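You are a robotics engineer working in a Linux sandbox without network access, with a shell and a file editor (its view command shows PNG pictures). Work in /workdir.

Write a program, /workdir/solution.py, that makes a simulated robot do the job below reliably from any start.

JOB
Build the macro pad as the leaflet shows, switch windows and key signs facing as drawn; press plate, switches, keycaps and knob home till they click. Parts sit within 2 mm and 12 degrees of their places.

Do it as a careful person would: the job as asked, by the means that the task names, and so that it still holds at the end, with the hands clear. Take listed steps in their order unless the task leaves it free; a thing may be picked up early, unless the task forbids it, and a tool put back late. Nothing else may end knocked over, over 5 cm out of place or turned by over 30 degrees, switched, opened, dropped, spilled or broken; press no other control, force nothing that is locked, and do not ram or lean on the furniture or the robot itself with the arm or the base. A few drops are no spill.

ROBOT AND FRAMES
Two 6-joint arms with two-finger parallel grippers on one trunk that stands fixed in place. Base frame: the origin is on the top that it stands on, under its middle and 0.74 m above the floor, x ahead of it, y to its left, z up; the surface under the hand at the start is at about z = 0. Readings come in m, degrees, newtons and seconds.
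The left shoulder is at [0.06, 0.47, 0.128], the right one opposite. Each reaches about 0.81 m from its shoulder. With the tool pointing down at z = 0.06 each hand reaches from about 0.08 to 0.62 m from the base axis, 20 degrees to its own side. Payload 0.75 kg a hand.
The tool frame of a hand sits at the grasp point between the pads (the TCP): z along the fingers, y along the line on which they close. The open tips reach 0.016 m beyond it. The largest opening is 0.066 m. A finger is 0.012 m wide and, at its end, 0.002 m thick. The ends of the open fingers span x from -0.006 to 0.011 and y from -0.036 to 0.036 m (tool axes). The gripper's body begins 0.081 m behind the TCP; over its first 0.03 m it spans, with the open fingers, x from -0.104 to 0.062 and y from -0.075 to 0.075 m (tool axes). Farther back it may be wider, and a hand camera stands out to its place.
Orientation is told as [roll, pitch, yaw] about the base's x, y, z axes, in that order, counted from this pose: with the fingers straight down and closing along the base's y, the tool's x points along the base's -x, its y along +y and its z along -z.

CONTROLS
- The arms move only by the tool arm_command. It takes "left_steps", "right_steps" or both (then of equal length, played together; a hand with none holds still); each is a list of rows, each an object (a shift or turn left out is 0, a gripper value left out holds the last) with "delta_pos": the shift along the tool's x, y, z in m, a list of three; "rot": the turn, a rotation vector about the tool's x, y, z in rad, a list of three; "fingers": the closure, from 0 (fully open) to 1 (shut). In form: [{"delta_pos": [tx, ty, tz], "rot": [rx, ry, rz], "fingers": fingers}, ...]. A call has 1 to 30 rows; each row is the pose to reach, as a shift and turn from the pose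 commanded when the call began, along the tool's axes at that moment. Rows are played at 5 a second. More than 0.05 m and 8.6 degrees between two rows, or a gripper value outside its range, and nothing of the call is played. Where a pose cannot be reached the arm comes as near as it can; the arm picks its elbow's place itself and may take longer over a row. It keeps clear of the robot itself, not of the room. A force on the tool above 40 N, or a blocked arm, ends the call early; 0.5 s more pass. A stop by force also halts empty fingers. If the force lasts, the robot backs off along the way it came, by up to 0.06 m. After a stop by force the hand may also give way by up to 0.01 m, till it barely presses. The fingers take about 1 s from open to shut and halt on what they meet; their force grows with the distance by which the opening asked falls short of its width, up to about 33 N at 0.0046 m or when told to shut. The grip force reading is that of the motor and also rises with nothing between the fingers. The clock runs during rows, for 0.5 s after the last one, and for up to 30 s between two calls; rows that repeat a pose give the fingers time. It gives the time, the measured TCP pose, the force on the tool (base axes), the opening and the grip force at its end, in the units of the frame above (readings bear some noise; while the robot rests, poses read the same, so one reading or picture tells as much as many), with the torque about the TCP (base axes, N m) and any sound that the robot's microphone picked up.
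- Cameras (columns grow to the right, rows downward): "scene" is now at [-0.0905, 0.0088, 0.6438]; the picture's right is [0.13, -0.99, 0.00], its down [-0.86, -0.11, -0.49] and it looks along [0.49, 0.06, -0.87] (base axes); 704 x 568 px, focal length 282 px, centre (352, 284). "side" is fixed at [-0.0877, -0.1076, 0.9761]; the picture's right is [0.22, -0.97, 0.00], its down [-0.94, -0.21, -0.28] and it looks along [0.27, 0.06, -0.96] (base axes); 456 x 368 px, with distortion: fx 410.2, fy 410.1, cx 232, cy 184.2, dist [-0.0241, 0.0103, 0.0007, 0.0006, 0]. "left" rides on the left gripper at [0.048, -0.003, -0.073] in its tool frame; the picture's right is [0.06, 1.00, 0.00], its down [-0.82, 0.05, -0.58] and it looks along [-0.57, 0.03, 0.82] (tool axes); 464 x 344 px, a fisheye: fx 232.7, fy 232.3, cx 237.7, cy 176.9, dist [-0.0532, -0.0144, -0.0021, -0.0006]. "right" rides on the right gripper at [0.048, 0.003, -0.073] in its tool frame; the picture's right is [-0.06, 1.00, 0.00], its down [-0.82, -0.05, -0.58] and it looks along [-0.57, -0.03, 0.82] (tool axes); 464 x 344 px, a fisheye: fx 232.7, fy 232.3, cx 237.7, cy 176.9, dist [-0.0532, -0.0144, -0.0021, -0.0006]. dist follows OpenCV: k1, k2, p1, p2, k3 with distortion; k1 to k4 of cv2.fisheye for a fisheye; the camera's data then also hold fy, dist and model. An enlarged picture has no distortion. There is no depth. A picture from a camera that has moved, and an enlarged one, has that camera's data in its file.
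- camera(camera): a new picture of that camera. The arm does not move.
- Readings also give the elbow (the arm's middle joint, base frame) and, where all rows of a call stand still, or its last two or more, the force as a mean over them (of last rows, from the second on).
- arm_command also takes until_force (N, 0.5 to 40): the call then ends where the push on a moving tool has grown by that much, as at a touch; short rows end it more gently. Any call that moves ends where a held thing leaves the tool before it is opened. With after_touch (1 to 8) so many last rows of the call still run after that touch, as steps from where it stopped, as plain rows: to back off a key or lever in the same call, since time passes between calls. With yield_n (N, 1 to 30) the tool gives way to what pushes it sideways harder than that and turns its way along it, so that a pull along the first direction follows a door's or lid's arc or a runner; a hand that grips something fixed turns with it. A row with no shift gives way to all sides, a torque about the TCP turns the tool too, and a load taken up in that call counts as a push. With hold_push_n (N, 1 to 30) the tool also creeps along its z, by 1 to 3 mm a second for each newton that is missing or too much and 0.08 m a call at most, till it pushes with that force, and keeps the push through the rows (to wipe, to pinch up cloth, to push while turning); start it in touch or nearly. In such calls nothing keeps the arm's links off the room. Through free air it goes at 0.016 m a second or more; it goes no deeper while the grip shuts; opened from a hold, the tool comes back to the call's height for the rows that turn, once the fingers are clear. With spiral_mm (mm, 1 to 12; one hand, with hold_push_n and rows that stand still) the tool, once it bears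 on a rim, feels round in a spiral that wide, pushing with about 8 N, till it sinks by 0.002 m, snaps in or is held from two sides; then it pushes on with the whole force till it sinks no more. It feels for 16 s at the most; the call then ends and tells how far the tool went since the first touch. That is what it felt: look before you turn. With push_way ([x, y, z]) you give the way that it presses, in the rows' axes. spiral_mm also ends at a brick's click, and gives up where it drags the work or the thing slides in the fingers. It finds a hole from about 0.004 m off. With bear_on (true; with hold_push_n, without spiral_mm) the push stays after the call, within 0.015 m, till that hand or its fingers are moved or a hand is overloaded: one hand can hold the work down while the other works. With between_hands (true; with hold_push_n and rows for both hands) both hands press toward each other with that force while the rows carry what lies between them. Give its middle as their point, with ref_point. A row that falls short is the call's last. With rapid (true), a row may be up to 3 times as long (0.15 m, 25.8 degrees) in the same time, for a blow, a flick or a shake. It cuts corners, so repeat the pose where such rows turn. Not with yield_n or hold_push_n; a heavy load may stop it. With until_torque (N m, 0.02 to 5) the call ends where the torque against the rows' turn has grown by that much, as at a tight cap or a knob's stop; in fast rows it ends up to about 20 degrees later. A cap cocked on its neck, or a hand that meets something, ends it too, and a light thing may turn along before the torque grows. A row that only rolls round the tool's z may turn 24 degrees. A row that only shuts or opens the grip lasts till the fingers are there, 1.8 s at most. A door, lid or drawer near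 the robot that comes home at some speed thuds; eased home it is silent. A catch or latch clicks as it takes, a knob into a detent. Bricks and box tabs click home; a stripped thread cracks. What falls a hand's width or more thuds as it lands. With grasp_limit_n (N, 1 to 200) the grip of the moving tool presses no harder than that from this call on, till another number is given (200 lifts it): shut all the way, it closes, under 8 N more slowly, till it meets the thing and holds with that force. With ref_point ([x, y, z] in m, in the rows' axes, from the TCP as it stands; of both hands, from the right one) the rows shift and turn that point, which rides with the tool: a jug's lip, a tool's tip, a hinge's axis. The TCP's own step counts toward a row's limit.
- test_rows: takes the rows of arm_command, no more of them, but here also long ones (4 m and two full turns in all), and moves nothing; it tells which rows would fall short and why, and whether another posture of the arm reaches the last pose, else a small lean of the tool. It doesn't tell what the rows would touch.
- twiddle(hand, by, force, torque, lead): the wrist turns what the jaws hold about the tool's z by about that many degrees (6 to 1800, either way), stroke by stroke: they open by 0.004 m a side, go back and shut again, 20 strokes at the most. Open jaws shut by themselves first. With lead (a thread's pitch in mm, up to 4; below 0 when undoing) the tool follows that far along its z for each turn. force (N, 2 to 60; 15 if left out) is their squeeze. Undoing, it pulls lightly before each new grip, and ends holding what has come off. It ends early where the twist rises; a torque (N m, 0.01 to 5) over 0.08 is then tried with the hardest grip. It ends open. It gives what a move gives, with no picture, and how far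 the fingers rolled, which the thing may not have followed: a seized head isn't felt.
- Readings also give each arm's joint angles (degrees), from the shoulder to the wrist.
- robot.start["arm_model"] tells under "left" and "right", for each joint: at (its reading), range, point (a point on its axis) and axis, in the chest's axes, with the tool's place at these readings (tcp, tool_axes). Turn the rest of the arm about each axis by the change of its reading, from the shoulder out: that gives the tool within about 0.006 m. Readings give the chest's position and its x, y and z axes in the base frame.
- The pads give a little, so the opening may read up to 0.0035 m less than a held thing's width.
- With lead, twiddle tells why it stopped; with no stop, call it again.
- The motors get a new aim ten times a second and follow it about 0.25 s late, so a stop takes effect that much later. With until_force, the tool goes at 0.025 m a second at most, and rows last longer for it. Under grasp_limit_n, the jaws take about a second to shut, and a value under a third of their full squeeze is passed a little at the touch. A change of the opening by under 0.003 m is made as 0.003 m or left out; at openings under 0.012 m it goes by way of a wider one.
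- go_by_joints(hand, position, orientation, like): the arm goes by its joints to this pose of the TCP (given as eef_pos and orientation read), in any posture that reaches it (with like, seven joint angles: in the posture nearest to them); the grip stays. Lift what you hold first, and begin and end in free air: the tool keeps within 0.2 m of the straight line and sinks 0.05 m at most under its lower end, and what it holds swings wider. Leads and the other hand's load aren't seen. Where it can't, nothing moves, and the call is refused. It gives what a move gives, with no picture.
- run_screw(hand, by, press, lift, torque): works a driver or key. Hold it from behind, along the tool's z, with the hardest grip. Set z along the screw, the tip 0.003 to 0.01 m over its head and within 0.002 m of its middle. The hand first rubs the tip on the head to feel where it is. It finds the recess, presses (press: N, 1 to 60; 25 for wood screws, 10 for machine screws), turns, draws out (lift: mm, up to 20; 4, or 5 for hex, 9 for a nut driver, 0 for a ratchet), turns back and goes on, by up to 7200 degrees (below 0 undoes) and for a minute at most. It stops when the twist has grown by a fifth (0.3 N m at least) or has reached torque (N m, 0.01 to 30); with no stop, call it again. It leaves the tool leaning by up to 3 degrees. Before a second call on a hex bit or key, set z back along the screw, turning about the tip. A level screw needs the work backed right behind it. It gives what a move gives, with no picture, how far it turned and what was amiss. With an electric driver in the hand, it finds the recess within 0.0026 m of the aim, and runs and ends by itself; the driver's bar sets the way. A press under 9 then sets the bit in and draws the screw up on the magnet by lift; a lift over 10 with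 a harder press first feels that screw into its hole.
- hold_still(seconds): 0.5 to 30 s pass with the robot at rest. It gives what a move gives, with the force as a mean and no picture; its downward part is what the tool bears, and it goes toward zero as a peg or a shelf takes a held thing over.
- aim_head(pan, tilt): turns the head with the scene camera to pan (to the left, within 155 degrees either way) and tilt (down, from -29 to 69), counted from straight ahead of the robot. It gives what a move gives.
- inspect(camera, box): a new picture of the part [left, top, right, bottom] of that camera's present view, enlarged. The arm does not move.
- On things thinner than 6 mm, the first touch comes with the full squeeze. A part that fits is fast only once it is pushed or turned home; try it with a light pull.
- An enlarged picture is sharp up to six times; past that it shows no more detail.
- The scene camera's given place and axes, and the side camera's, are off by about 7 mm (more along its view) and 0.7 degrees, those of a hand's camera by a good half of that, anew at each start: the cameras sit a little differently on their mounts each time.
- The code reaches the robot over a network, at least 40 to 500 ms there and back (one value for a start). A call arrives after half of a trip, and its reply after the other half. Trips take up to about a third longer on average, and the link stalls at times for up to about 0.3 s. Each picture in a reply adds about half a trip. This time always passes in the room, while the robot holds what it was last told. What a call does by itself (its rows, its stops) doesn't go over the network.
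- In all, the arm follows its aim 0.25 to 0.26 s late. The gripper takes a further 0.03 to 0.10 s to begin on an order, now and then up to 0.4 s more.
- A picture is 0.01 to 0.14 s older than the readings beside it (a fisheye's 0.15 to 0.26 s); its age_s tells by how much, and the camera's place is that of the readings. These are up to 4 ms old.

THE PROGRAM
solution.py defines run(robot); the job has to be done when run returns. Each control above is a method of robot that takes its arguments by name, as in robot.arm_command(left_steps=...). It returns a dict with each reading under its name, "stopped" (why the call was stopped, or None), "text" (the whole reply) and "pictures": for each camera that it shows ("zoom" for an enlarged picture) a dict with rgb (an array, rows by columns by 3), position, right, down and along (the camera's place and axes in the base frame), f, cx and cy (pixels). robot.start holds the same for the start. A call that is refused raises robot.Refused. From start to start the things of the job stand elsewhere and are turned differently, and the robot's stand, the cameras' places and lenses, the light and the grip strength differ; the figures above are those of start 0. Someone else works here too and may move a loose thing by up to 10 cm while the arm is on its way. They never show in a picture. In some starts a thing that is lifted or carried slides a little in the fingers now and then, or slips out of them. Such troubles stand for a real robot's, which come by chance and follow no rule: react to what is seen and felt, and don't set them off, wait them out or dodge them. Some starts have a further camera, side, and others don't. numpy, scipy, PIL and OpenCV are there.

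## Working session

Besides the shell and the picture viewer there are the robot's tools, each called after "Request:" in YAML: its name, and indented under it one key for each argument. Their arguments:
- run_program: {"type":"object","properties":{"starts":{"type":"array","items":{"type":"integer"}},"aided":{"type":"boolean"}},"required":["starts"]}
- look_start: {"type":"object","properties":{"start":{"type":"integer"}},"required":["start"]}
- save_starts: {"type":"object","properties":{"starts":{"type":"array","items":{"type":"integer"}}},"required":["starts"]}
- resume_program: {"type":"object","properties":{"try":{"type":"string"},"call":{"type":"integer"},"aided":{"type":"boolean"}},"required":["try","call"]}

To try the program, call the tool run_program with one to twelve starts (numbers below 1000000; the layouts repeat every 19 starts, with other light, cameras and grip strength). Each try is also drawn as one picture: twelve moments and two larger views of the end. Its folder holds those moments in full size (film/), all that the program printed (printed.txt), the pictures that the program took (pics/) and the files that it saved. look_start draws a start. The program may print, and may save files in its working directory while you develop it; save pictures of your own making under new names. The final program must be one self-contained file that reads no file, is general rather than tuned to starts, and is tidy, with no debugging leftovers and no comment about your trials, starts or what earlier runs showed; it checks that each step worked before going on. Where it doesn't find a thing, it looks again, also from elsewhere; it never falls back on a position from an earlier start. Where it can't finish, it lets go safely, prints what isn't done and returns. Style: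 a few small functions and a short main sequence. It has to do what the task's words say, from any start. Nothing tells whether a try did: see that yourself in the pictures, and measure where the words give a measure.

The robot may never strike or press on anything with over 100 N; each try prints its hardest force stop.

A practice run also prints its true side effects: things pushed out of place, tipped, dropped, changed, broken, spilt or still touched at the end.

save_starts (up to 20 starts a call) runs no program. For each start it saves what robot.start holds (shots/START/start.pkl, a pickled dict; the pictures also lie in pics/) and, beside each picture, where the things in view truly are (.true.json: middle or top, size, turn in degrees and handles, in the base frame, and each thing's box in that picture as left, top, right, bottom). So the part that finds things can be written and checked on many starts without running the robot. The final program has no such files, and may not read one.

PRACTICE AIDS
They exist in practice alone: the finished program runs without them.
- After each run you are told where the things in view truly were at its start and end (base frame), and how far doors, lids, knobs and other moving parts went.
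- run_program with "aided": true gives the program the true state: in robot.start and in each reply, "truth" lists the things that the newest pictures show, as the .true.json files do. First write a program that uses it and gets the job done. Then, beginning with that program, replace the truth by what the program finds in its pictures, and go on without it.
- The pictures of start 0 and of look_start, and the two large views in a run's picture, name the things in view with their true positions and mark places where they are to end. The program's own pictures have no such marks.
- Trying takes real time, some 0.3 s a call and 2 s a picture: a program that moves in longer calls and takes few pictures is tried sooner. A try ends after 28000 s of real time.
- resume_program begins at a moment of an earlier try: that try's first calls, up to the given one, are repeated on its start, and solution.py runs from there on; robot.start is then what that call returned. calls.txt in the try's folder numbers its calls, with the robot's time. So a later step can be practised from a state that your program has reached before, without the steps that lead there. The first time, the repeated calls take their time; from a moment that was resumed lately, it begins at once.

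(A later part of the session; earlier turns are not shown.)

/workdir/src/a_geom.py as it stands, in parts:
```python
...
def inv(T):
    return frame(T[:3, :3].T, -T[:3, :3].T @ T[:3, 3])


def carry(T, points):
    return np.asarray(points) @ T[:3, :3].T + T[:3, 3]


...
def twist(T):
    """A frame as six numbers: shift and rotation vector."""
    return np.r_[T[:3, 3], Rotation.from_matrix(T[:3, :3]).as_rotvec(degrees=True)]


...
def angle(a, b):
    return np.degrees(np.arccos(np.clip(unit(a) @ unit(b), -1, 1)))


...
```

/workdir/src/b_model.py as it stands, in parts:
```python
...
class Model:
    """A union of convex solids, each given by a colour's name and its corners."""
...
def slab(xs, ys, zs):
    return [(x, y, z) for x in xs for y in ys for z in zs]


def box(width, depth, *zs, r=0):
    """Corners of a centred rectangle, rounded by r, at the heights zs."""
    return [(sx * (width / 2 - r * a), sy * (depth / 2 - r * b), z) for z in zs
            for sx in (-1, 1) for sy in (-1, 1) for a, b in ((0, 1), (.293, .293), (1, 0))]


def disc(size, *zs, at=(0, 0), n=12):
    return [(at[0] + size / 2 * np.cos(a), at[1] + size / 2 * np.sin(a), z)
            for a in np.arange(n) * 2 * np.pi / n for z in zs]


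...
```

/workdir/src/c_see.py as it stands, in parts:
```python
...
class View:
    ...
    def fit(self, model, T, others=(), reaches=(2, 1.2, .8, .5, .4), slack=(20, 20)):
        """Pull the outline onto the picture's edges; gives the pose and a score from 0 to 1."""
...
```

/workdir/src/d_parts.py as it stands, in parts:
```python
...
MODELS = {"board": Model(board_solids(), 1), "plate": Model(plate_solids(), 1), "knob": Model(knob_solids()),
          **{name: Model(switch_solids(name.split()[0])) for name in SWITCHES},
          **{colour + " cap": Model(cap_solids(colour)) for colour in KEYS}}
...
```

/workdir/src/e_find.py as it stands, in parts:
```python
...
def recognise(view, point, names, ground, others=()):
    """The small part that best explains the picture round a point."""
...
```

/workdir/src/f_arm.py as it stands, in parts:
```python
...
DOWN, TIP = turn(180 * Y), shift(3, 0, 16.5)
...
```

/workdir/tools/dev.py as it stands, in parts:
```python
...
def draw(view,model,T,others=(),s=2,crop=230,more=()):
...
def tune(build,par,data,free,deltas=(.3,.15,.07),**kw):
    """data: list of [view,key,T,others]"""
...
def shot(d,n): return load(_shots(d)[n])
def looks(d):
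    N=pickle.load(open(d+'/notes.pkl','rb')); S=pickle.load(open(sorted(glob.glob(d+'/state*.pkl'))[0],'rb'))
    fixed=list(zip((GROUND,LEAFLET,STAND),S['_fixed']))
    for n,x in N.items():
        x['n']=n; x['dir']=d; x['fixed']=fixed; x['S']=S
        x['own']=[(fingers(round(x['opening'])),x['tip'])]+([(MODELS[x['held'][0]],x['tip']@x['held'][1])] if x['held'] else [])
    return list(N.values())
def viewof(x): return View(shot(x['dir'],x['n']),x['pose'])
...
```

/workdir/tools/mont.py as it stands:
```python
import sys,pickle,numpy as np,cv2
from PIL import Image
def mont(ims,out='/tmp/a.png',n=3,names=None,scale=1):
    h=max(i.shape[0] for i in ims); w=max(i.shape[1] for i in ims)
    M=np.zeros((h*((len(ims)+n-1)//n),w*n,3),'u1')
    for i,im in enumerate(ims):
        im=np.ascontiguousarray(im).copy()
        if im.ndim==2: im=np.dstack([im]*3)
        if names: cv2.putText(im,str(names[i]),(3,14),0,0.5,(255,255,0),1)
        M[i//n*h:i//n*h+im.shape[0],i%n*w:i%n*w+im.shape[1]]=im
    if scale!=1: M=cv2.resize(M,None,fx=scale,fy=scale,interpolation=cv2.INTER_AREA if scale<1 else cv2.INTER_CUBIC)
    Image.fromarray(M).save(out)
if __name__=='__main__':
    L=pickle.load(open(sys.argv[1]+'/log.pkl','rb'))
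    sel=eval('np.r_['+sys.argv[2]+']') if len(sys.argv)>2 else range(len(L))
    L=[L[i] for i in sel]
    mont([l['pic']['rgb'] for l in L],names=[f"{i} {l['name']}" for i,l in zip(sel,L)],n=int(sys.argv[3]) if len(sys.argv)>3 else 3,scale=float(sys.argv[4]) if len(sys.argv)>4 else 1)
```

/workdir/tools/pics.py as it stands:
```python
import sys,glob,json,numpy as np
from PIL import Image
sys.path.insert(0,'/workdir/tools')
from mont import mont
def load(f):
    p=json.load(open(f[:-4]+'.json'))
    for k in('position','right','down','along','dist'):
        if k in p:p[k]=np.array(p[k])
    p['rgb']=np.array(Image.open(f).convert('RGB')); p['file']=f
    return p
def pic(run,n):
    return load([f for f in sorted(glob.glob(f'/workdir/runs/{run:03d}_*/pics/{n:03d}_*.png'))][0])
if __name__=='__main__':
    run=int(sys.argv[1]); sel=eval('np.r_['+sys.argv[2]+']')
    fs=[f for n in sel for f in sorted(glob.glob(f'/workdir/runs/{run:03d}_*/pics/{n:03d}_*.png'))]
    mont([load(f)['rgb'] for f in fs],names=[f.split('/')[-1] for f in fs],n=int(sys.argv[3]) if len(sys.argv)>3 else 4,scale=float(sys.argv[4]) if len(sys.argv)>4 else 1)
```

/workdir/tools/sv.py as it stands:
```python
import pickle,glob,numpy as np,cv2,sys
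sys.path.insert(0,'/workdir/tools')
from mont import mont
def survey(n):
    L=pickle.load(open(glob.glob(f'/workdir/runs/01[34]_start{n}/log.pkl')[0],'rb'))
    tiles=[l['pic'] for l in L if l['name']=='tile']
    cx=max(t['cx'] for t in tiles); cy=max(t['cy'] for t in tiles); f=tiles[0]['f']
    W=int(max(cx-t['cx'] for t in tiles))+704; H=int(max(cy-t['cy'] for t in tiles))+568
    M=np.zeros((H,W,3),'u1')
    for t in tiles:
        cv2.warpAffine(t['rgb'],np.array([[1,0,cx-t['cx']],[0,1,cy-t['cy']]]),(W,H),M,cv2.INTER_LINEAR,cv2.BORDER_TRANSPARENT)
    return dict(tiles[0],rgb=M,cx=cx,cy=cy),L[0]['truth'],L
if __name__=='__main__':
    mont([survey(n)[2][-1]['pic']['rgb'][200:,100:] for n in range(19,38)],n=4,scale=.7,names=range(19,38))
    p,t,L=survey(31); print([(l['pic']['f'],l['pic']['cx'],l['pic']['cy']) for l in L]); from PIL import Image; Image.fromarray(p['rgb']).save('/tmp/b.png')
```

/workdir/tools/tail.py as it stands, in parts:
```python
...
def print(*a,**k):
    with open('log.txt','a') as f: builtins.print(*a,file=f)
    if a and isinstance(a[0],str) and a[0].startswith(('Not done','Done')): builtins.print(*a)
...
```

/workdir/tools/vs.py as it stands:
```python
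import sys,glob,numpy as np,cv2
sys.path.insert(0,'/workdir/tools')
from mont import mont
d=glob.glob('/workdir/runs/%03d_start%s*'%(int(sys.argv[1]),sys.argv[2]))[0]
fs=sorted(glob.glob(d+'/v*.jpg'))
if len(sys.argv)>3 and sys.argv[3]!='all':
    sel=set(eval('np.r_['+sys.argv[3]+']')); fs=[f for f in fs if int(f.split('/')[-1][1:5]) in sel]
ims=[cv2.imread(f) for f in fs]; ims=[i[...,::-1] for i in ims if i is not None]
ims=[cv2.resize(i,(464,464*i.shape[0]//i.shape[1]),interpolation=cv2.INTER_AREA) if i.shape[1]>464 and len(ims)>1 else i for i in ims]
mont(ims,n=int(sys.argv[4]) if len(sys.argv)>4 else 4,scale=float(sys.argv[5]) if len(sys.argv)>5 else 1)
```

```bash
cd /workdir; for d in runs/024_* runs/02[0-3]_* runs/025* runs/026*; do echo $d $(wc -l < $d/calls.txt) $(tail -1 $d/calls.txt | cut -c1-30) $(find $d -type f -printf '%TT\n' | sort | sed -n '1p;$p' | cut -c1-8); done | tail -40; head -12 runs/026_start1/calls.txt | cut -c1-150; ls runs/026_start1/pics | wc -l; ls runs/026_start1/pics | head -20; nproc
```

```text
runs/024_start40 127 127 180.4 s inspect 00:00:00 01:50:26
runs/024_start42 131 131 192.0 s inspect 00:00:00 01:50:34
runs/024_start43 139 139 189.1 s inspect 00:00:00 01:50:42
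runs/024_start44 147 147 248.4 s go_by_joints 00:00:00 01:51:09
runs/024_start47 143 143 182.2 s inspect 00:00:00 01:50:29
runs/024_start50 140 140 201.8 s go_by_joints 00:00:00 01:50:50
runs/020_start1 147 147 221.6 s inspect 00:00:00 01:27:24
runs/021_start1 230 230 329.9 s go_by_joints 00:00:00 01:34:37
runs/022_start1 228 228 330.8 s inspect 00:00:00 01:37:47
runs/023_start1 312 312 434.5 s inspect 00:00:00 01:41:29
runs/025_start1 205 205 325.8 s go_by_joints 00:00:00 02:25:25
runs/026_start1 837 837 1463.5 s go_by_joints 00:00:00 03:10:16
1 1.2 s aim_head
2 2.1 s go_by_joints
3 4.0 s go_by_joints
4 4.9 s go_by_joints
5 6.8 s go_by_joints
6 7.0 s inspect
7 7.2 s inspect
8 7.5 s inspect
9 7.8 s inspect
10 8.1 s inspect
11 8.4 s inspect
12 8.9 s camera
188
234_zoom.json
234_zoom.png
239_zoom.json
239_zoom.png
247_zoom.json
247_zoom.png
254_zoom.json
254_zoom.png
258_zoom.json
258_zoom.png
261_zoom.json
261_zoom.png
266_zoom.json
266_zoom.png
267_zoom.json
267_zoom.png
268_zoom.json
268_zoom.png
269_zoom.json
269_zoom.png
2
```

```bash
cd /workdir; python3 tools/vs.py 26 1 "207,214,241,248,255,261,360,367,370,383,389,418" 4
```

```text
(no output)
```

View /tmp/a.png

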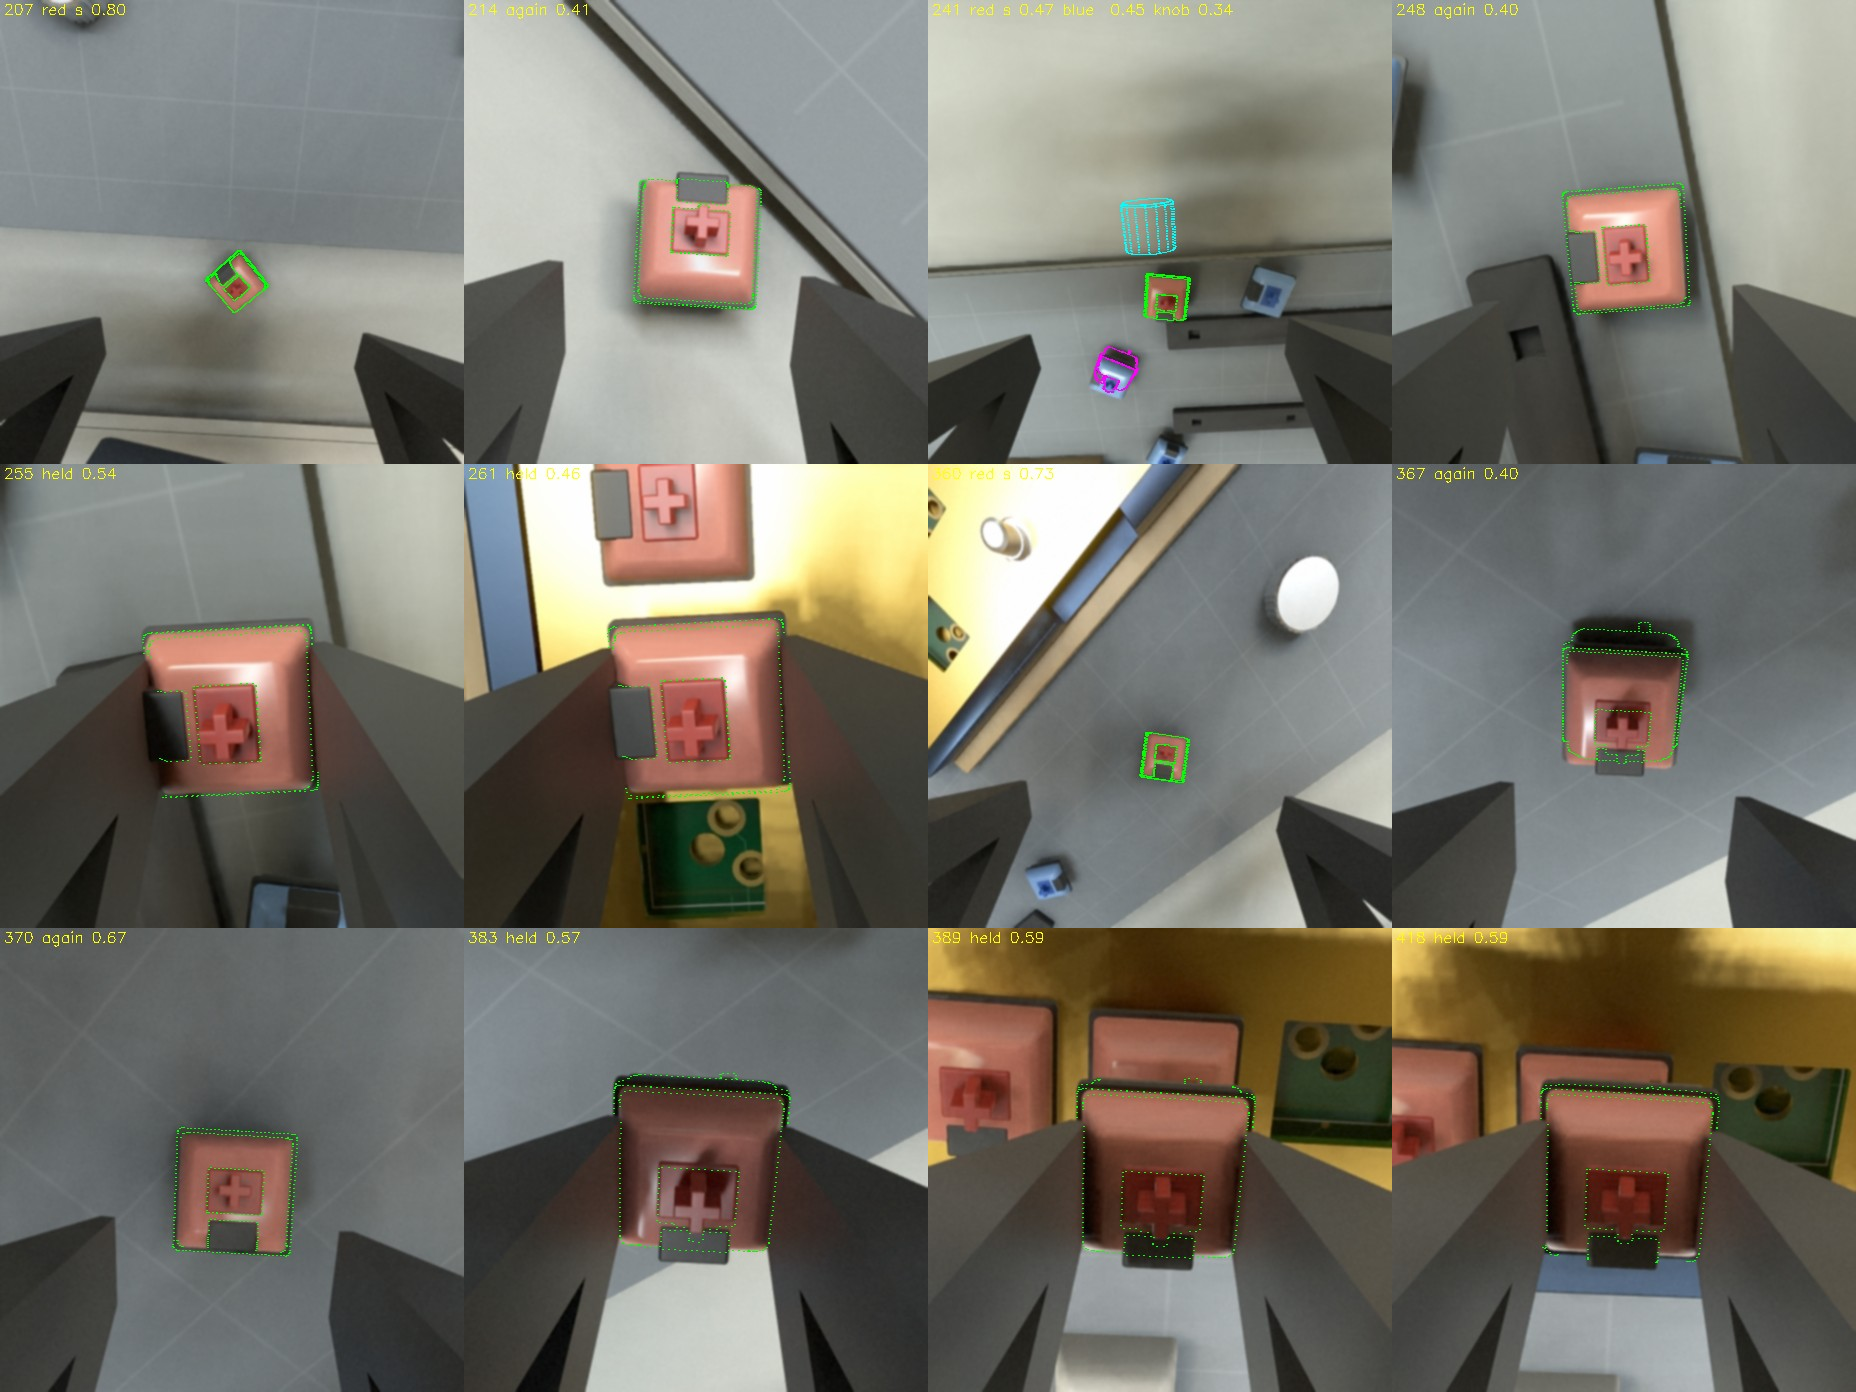

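```bash
cd /workdir; cat tools/dev.py; python3 - <<'E'
import pickle
N=pickle.load(open('runs/026_start1/notes.pkl','rb')); print(sorted(N))
E
ls runs/026_start1/pics/*.png | tr '\n' ' ' | sed 's/runs.026_start1.pics.//g'
```

```text
import sys,pickle,time,glob; sys.path.insert(0,'/workdir/tools')
for f in sorted(glob.glob('/workdir/src/*.py')): exec(compile(open(f).read(),f,'exec'))
from pics import pic, load, mont
from PIL import Image
np.set_printoptions(precision=2,suppress=True,linewidth=170)
def draw(view,model,T,others=(),s=2,crop=230,more=()):
    im=cv2.resize((255*np.clip(view.soft@np.linalg.inv(OPPONENT),0,1)**1.4).astype('u1'),None,fx=s,fy=s,interpolation=cv2.INTER_CUBIC)
    for m,t,col in [*[(m,t,(255,0,255)) for m,t in more],(model,T,(0,255,0))]:
        Q,n,c=view.outline(m,t,[o for o in others if o[0] is not m]); uv=view.pixels(carry(t,Q))
        for u in uv:
            u=np.round((u+.5)*s-.5).astype(int); im[max(u[1],0):u[1]+2,max(u[0],0):u[0]+2]=col
    if crop:
        c=np.clip((view.pixels(carry(T,model.middle))*s).astype(int),0,(view.size*s).astype(int)); r=crop
        im=cv2.copyMakeBorder(im,r,r,r,r,0)[c[1]:c[1]+2*r,c[0]:c[0]+2*r]
    return im
def tune(build,par,data,free,deltas=(.3,.15,.07),**kw):
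    """data: list of [view,key,T,others]"""
    def score(p,keep=False):
        tot=0; Ms={}
        for i,d in enumerate(data):
            if d[1] not in Ms: Ms[d[1]]=build(d[1],p)
            T,q=d[0].fit(Ms[d[1]],d[2],d[3] if len(d)>3 else (),reaches=(.5,),**kw); tot+=q
            if keep:d[2]=T
        return tot/len(data)
    for dl in deltas:
        score(par,True); best=score(par)
        for k in free:
            for s in(1,-1):
                moved=False
                for _ in range(5):
                    p=dict(par); p[k]=round(p[k]+s*dl,2); q=score(p)
                    if q>best+1e-4: best=q; par.update(p); moved=True
                    else: break
                if moved: break
        print(dl,round(best,3),{k:par[k] for k in free},flush=True)
    score(par,True)
from sv import survey as _sv
def bench(n):
    """mosaic view in the pad frame, truth in the pad frame, log"""
    p,t,L=_sv(n); v=View(p,inv(pickle.load(open('/workdir/tools/J.pkl','rb'))[n]))
    c=np.array([x for x in t if 'plate' in x['name']][0]['centre'])*1000-[60,195,0]
    pad=shift(c[0],c[1],29.5)@turn(-90*Z)
    for x in t: x['p']=carry(inv(pad),1000*np.array(x['centre']))
    return v,t,L,pad
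@lru_cache(None)
def _shots(d):
    calls=[int(l.split()[0]) for l in open(d+'/calls.txt') if l.split()[3] in('inspect','camera')]
    fs=sorted((f for f in glob.glob(d+'/pics/*.png') if not f.split('/')[-1].startswith('000_')),key=lambda f:int(f.split('/')[-1].split('_')[0]))
    return dict(zip(calls[::-1],fs[::-1]))
def shot(d,n): return load(_shots(d)[n])
def looks(d):
    N=pickle.load(open(d+'/notes.pkl','rb')); S=pickle.load(open(sorted(glob.glob(d+'/state*.pkl'))[0],'rb'))
    fixed=list(zip((GROUND,LEAFLET,STAND),S['_fixed']))
    for n,x in N.items():
        x['n']=n; x['dir']=d; x['fixed']=fixed; x['S']=S
        x['own']=[(fingers(round(x['opening'])),x['tip'])]+([(MODELS[x['held'][0]],x['tip']@x['held'][1])] if x['held'] else [])
    return list(N.values())
def viewof(x): return View(shot(x['dir'],x['n']),x['pose'])
def true_parts(x,truth=None):
    """truth in the pad frame; needs the plate still on its rests in the first note"""
    if 'padT' not in x['S']:
        N=pickle.load(open(x['dir']+'/notes.pkl','rb'))
        c=np.array([t for y in N.values() for t in y['truth'] if 'plate' in t['name']][0]['centre'])*1000-[60,195,0]
        x['S']['padT']=shift(c[0],c[1],29.5)@turn(-90*Z)
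    return [(t['name'].replace('pad ','').replace('keycap','cap'),carry(inv(x['S']['padT']),1000*np.array(t['centre'])),t['tilt']) for t in truth or x['truth']]
def crop(v,p,mm=20,size=160):
    im=(255*np.clip(v.soft@np.linalg.inv(OPPONENT),0,1)**1.6).astype('u1'); r=int(mm*v.f/v.depth(p)); c=v.pixels(p).astype(int).clip(0,v.size)
    return cv2.resize(cv2.copyMakeBorder(im,r,r,r,r,0)[c[1]:c[1]+2*r,c[0]:c[0]+2*r],(size,size),interpolation=cv2.INTER_CUBIC)
[207, 214, 221, 224, 227, 241, 248, 255, 261, 262, 297, 300, 303, 317, 325, 332, 339, 360, 367, 370, 373, 376, 383, 389, 390, 418, 419, 447, 448, 476, 477, 519, 522, 525, 539, 546, 553, 559, 560, 588, 589, 617, 618, 646, 647, 689, 692, 695, 709, 712, 719, 725, 726, 754, 770, 773, 776, 790, 799, 806, 815, 824, 835]
234_zoom.png 239_zoom.png 247_zoom.png 254_zoom.png 258_zoom.png 261_zoom.png 266_zoom.png 267_zoom.png 268_zoom.png 269_zoom.png 270_zoom.png 271_zoom.png 277_zoom.png 285_zoom.png 292_zoom.png 298_zoom.png 299_zoom.png 336_zoom.png 339_zoom.png 343_zoom.png 347_zoom.png 348_zoom.png 349_zoom.png 350_zoom.png 351_zoom.png 352_zoom.png 358_zoom.png 366_zoom.png 374_zoom.png 381_zoom.png 403_zoom.png 410_zoom.png 413_zoom.png 416_zoom.png 420_zoom.png 427_zoom.png 433_zoom.png 434_zoom.png 463_zoom.png 464_zoom.png 493_zoom.png 494_zoom.png 523_zoom.png 524_zoom.png 568_zoom.png 571_zoom.png 574_zoom.png 578_zoom.png 579_zoom.png 580_zoom.png 581_zoom.png 582_zoom.png 584_zoom.png 589_zoom.png 597_zoom.png 604_zoom.png 610_zoom.png 611_zoom.png 640_zoom.png 641_zoom.png 669_zoom.png 670_zoom.png 699_zoom.png 700_zoom.png 743_zoom.png 746_zoom.png 749_zoom.png 754_zoom.png 755_zoom.png 756_zoom.png 757_zoom.png 758_zoom.png 759_zoom.png 764_zoom.png 767_zoom.png 774_zoom.png 781_zoom.png 782_zoom.png 810_zoom.png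 827_zoom.png 830_zoom.png 833_zoom.png 837_zoom.png 838_zoom.png 839_zoom.png 840_zoom.png 841_zoom.png 842_zoom.png 847_zoom.png 857_zoom.png 864_zoom.png 873_zoom.png 882_zoom.png 893_zoom.png 
```

```bash
cd /workdir; cat > /tmp/m.py <<'E'
exec(open('/workdir/tools/dev.py').read())
ims=[]
for n in (214,248,255,332,339,367,370,373,376,383,546,553,712,719,799,806,815,835):
    p=shot('runs/026_start1',n); im=p['rgb']; h,w=im.shape[:2]; r=int(h*(.25 if n in(214,248,332,367,370,373,376,546,712,799,806,815) else .3))
    ims.append(cv2.resize(im[h//2-r:h//2+r,w//2-r:w//2+r],(310,310),interpolation=cv2.INTER_CUBIC))
mont(ims,n=6)
E
python3 /tmp/m.py
```

```text
(no output)
```

View /tmp/a.png

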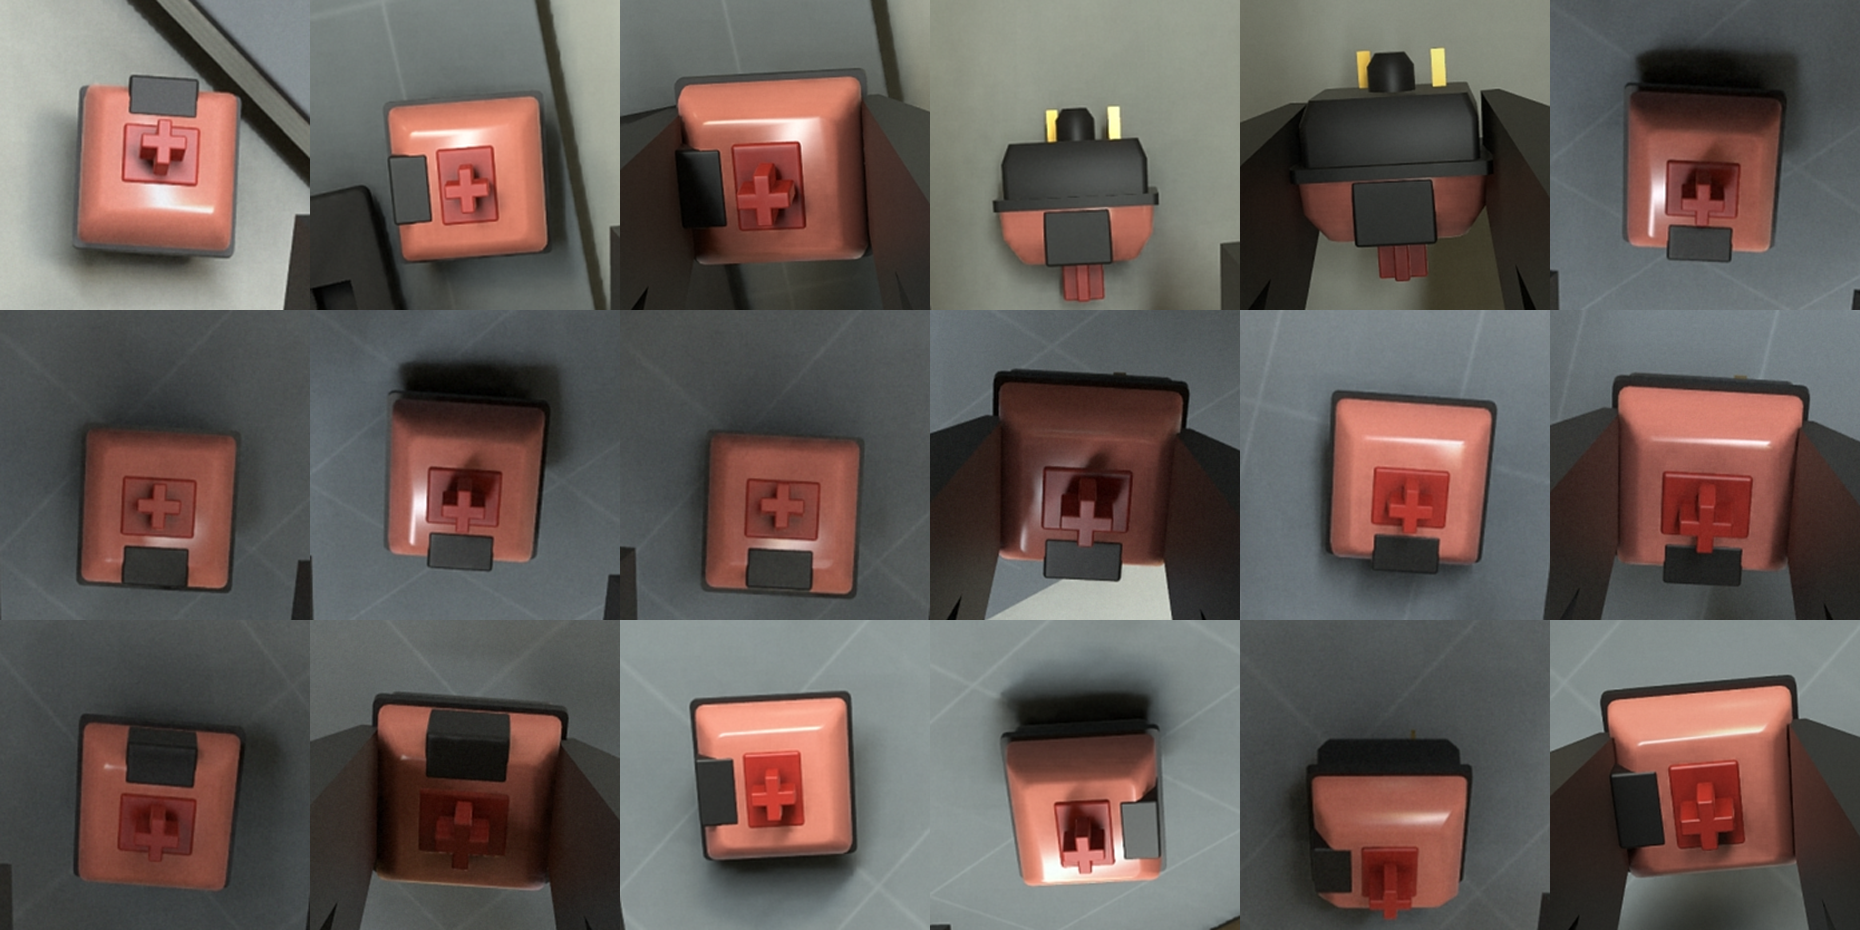

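```bash
cd /workdir; cat > /tmp/t.py <<'E'
exec(open('/workdir/tools/dev.py').read())
def sw(colour,p):
    g=lambda k:p[k]
    return Model([("black", box(15.6, 15.6, 0, g('fz')-.05, r=g('fr'))), ("window", box(15.6, 15.6, g('fz')-.05, g('fz'), r=g('fr'))),
            ("black", box(g('bw'), g('bw'), 0, g('bz'), r=.5) + box(g('bw2'), g('bw2'), g('bz2'), r=.5)),
            ("black", disc(g('pw'), -5, g('pz'), n=8) + disc(2.2, g('pz2'), n=8)),
            ("window", slab((-g('wx'), g('wx')), (g('wy0'), g('wy1')), (g('wz0'), g('wz')))),
            (colour + " top", box(g('t0'), g('t0'), g('fz'), r=g('tr')) + box(g('t1'), g('t1'), g('tz1'), r=g('tr')) + box(g('t2'), g('t2'), g('tz2'), r=g('tr'))),
            (colour + " stem", box(g('sx'), g('sy'), 5, g('sz'))), (colour + " stem", box(g('cl'), g('cw'), 6, g('cz'))),
            (colour + " stem", box(g('cw'), g('cl'), 6, g('cz'))),
            *(("brass", np.array(box(g('nw'), .4, -5, g('nz'))) + pin) for pin in ((-3.81, 2.54, 0), (2.54, 5.08, 0)))],.3)
par=dict(fz=.95,fr=.5,bw=13.65,bz=-3.1,bw2=12.13,bz2=-5.07,pw=3.75,pz=-7.2,pz2=-8.07,wx=3.1,wy0=-3.6,wy1=-7.2,wz0=1,wz=6.2,t0=14.65,t1=14.1,tz1=3.64,t2=11.08,tz2=6.07,tr=.7,sx=7,sy=5.47,sz=6.37,cl=4,cw=1.2,cz=10.3,nw=1.2,nz=-8)
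MODELS['red switch']=sw('red',par)
L={x['n']:x for x in looks('runs/026_start1')}
data=[]
for n in (214,248,255,261,332,339,367,370,373,376,383,389,546,553,712,719,799,806,815,835):
    x=L[n]; v=viewof(x)
    if x['held']: pt=carry(x['tip']@x['held'][1],MODELS['red switch'].middle)
    else: pt=carry(x['tip'],[0,0,29])
    P=recognise(v,pt,['red switch'],None,x['own'][:1]); print(n,'%.2f'%P.score,'%.0f'%angle(P.pose[:3,2],Z),twist(inv(x['tip'])@P.pose@DOWN))
    data.append([v,'red',P.pose,x['own'][:1]])
tune(sw,par,data,list(par),slack=(8,15))
M=sw('red',par)
for d in data: print('%.2f'%d[0].fit(M,d[2],d[3])[1],'%.0f'%angle(d[2][:3,2],Z),end='; ')
mont([draw(d[0],M,d[2],d[3],s=1.2,crop=185) for d in data],n=5)
E
OMP_NUM_THREADS=1 timeout 560 python3 /tmp/t.py
```

```text
214 0.42 0 [ -3.37   1.91  28.54 -28.02 -30.02  87.02]
248 0.39 1 [ -1.6   -0.33  31.42   1.24 -13.96  -0.58]
255 0.41 3 [ -0.13  -0.25  -1.31  -3.1  -11.86  -0.21]
261 0.11 104 [  2.12   7.94  -6.52 -73.73 -92.61 -76.78]
332 0.66 105 [-0.03 -0.77 27.87 56.2  56.8  77.08]
339 0.17 103 [   1.4    -0.88   -3.39  -70.25   45.05 -104.72]
367 0.49 31 [  3.94  -0.86  31.72  -0.49   2.61 -90.23]
370 0.67 31 [ -2.45   0.85  29.32  17.06 -17.17 -89.  ]
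373 0.43 19 [  2.44   0.09  30.06  -9.95   9.83 -89.52]
376 0.73 31 [ -2.49  -0.36  29.09  19.65 -20.06 -88.84]
383 0.25 26 [  0.31  -0.01   1.94  -3.78   4.77 -89.9 ]
389 0.14 138 [  0.29  -0.27  -0.84 162.18  -8.4  -70.07]
546 0.63 31 [  0.02   1.29  30.05   3.44  -1.75 -89.16]
553 0.37 36 [ -0.44   0.03   1.3   -4.29   4.26 -90.13]
712 0.73 0 [ 1.2  -0.6  27.18 -0.5  -0.95 91.23]
719 0.35 1 [-1.72 -0.29  2.99 -1.33 -1.28 90.34]
799 0.73 30 [-4.73 -2.56 40.9   0.82 -9.05  0.61]
806 0.49 4 [   5.6    -2.91   35.12  -59.8     4.84 -166.55]
815 0.72 35 [-1.07  0.03 30.34  2.43 31.01 -2.53]
835 0.38 35 [-1.31 -0.78  4.3   4.44 -2.17 -0.14]
0.3 0.683 {'fz': 0.95, 'fr': 0.5, 'bw': 13.65, 'bz': -3.4, 'bw2': 12.13, 'bz2': -5.07, 'pw': 3.75, 'pz': -7.2, 'pz2': -8.07, 'wx': 3.1, 'wy0': -3.6, 'wy1': -7.2, 'wz0': 1.3, 'wz': 6.2, 't0': 14.65, 't1': 14.1, 'tz1': 3.64, 't2': 10.78, 'tz2': 6.07, 'tr': 0.7, 'sx': 7, 'sy': 5.47, 'sz': 6.37, 'cl': 4, 'cw': 1.2, 'cz': 10.3, 'nw': 1.2, 'nz': -7.1}
0.15 0.684 {'fz': 0.8, 'fr': 0.65, 'bw': 13.65, 'bz': -3.4, 'bw2': 12.13, 'bz2': -5.07, 'pw': 3.75, 'pz': -7.2, 'pz2': -8.07, 'wx': 3.1, 'wy0': -3.6, 'wy1': -7.2, 'wz0': 1.3, 'wz': 6.2, 't0': 14.65, 't1': 14.1, 'tz1': 3.64, 't2': 10.78, 'tz2': 6.07, 'tr': 0.7, 'sx': 7, 'sy': 5.47, 'sz': 6.37, 'cl': 4, 'cw': 1.2, 'cz': 10.3, 'nw': 1.2, 'nz': -6.95}
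0.07 0.693 {'fz': 0.87, 'fr': 0.65, 'bw': 13.72, 'bz': -3.4, 'bw2': 12.13, 'bz2': -5.07, 'pw': 3.75, 'pz': -7.2, 'pz2': -8.14, 'wx': 3.17, 'wy0': -3.67, 'wy1': -7.13, 'wz0': 1.3, 'wz': 6.2, 't0': 14.58, 't1': 14.17, 'tz1': 3.57, 't2': 10.78, 'tz2': 6.07, 'tr': 0.7, 'sx': 7, 'sy': 5.47, 'sz': 6.37, 'cl': 4, 'cw': 1.27, 'cz': 10.3, 'nw': 1.27, 'nz': -6.95}
0.85 0; 0.70 1; 0.69 2; 0.37 105; 0.89 105; 0.45 103; 0.76 32; 0.82 31; 0.75 19; 0.90 31; 0.63 26; 0.35 139; 0.75 30; 0.65 37; 0.80 0; 0.60 3; 0.95 30; 0.62 3; 0.83 35; 0.66 36; 
```

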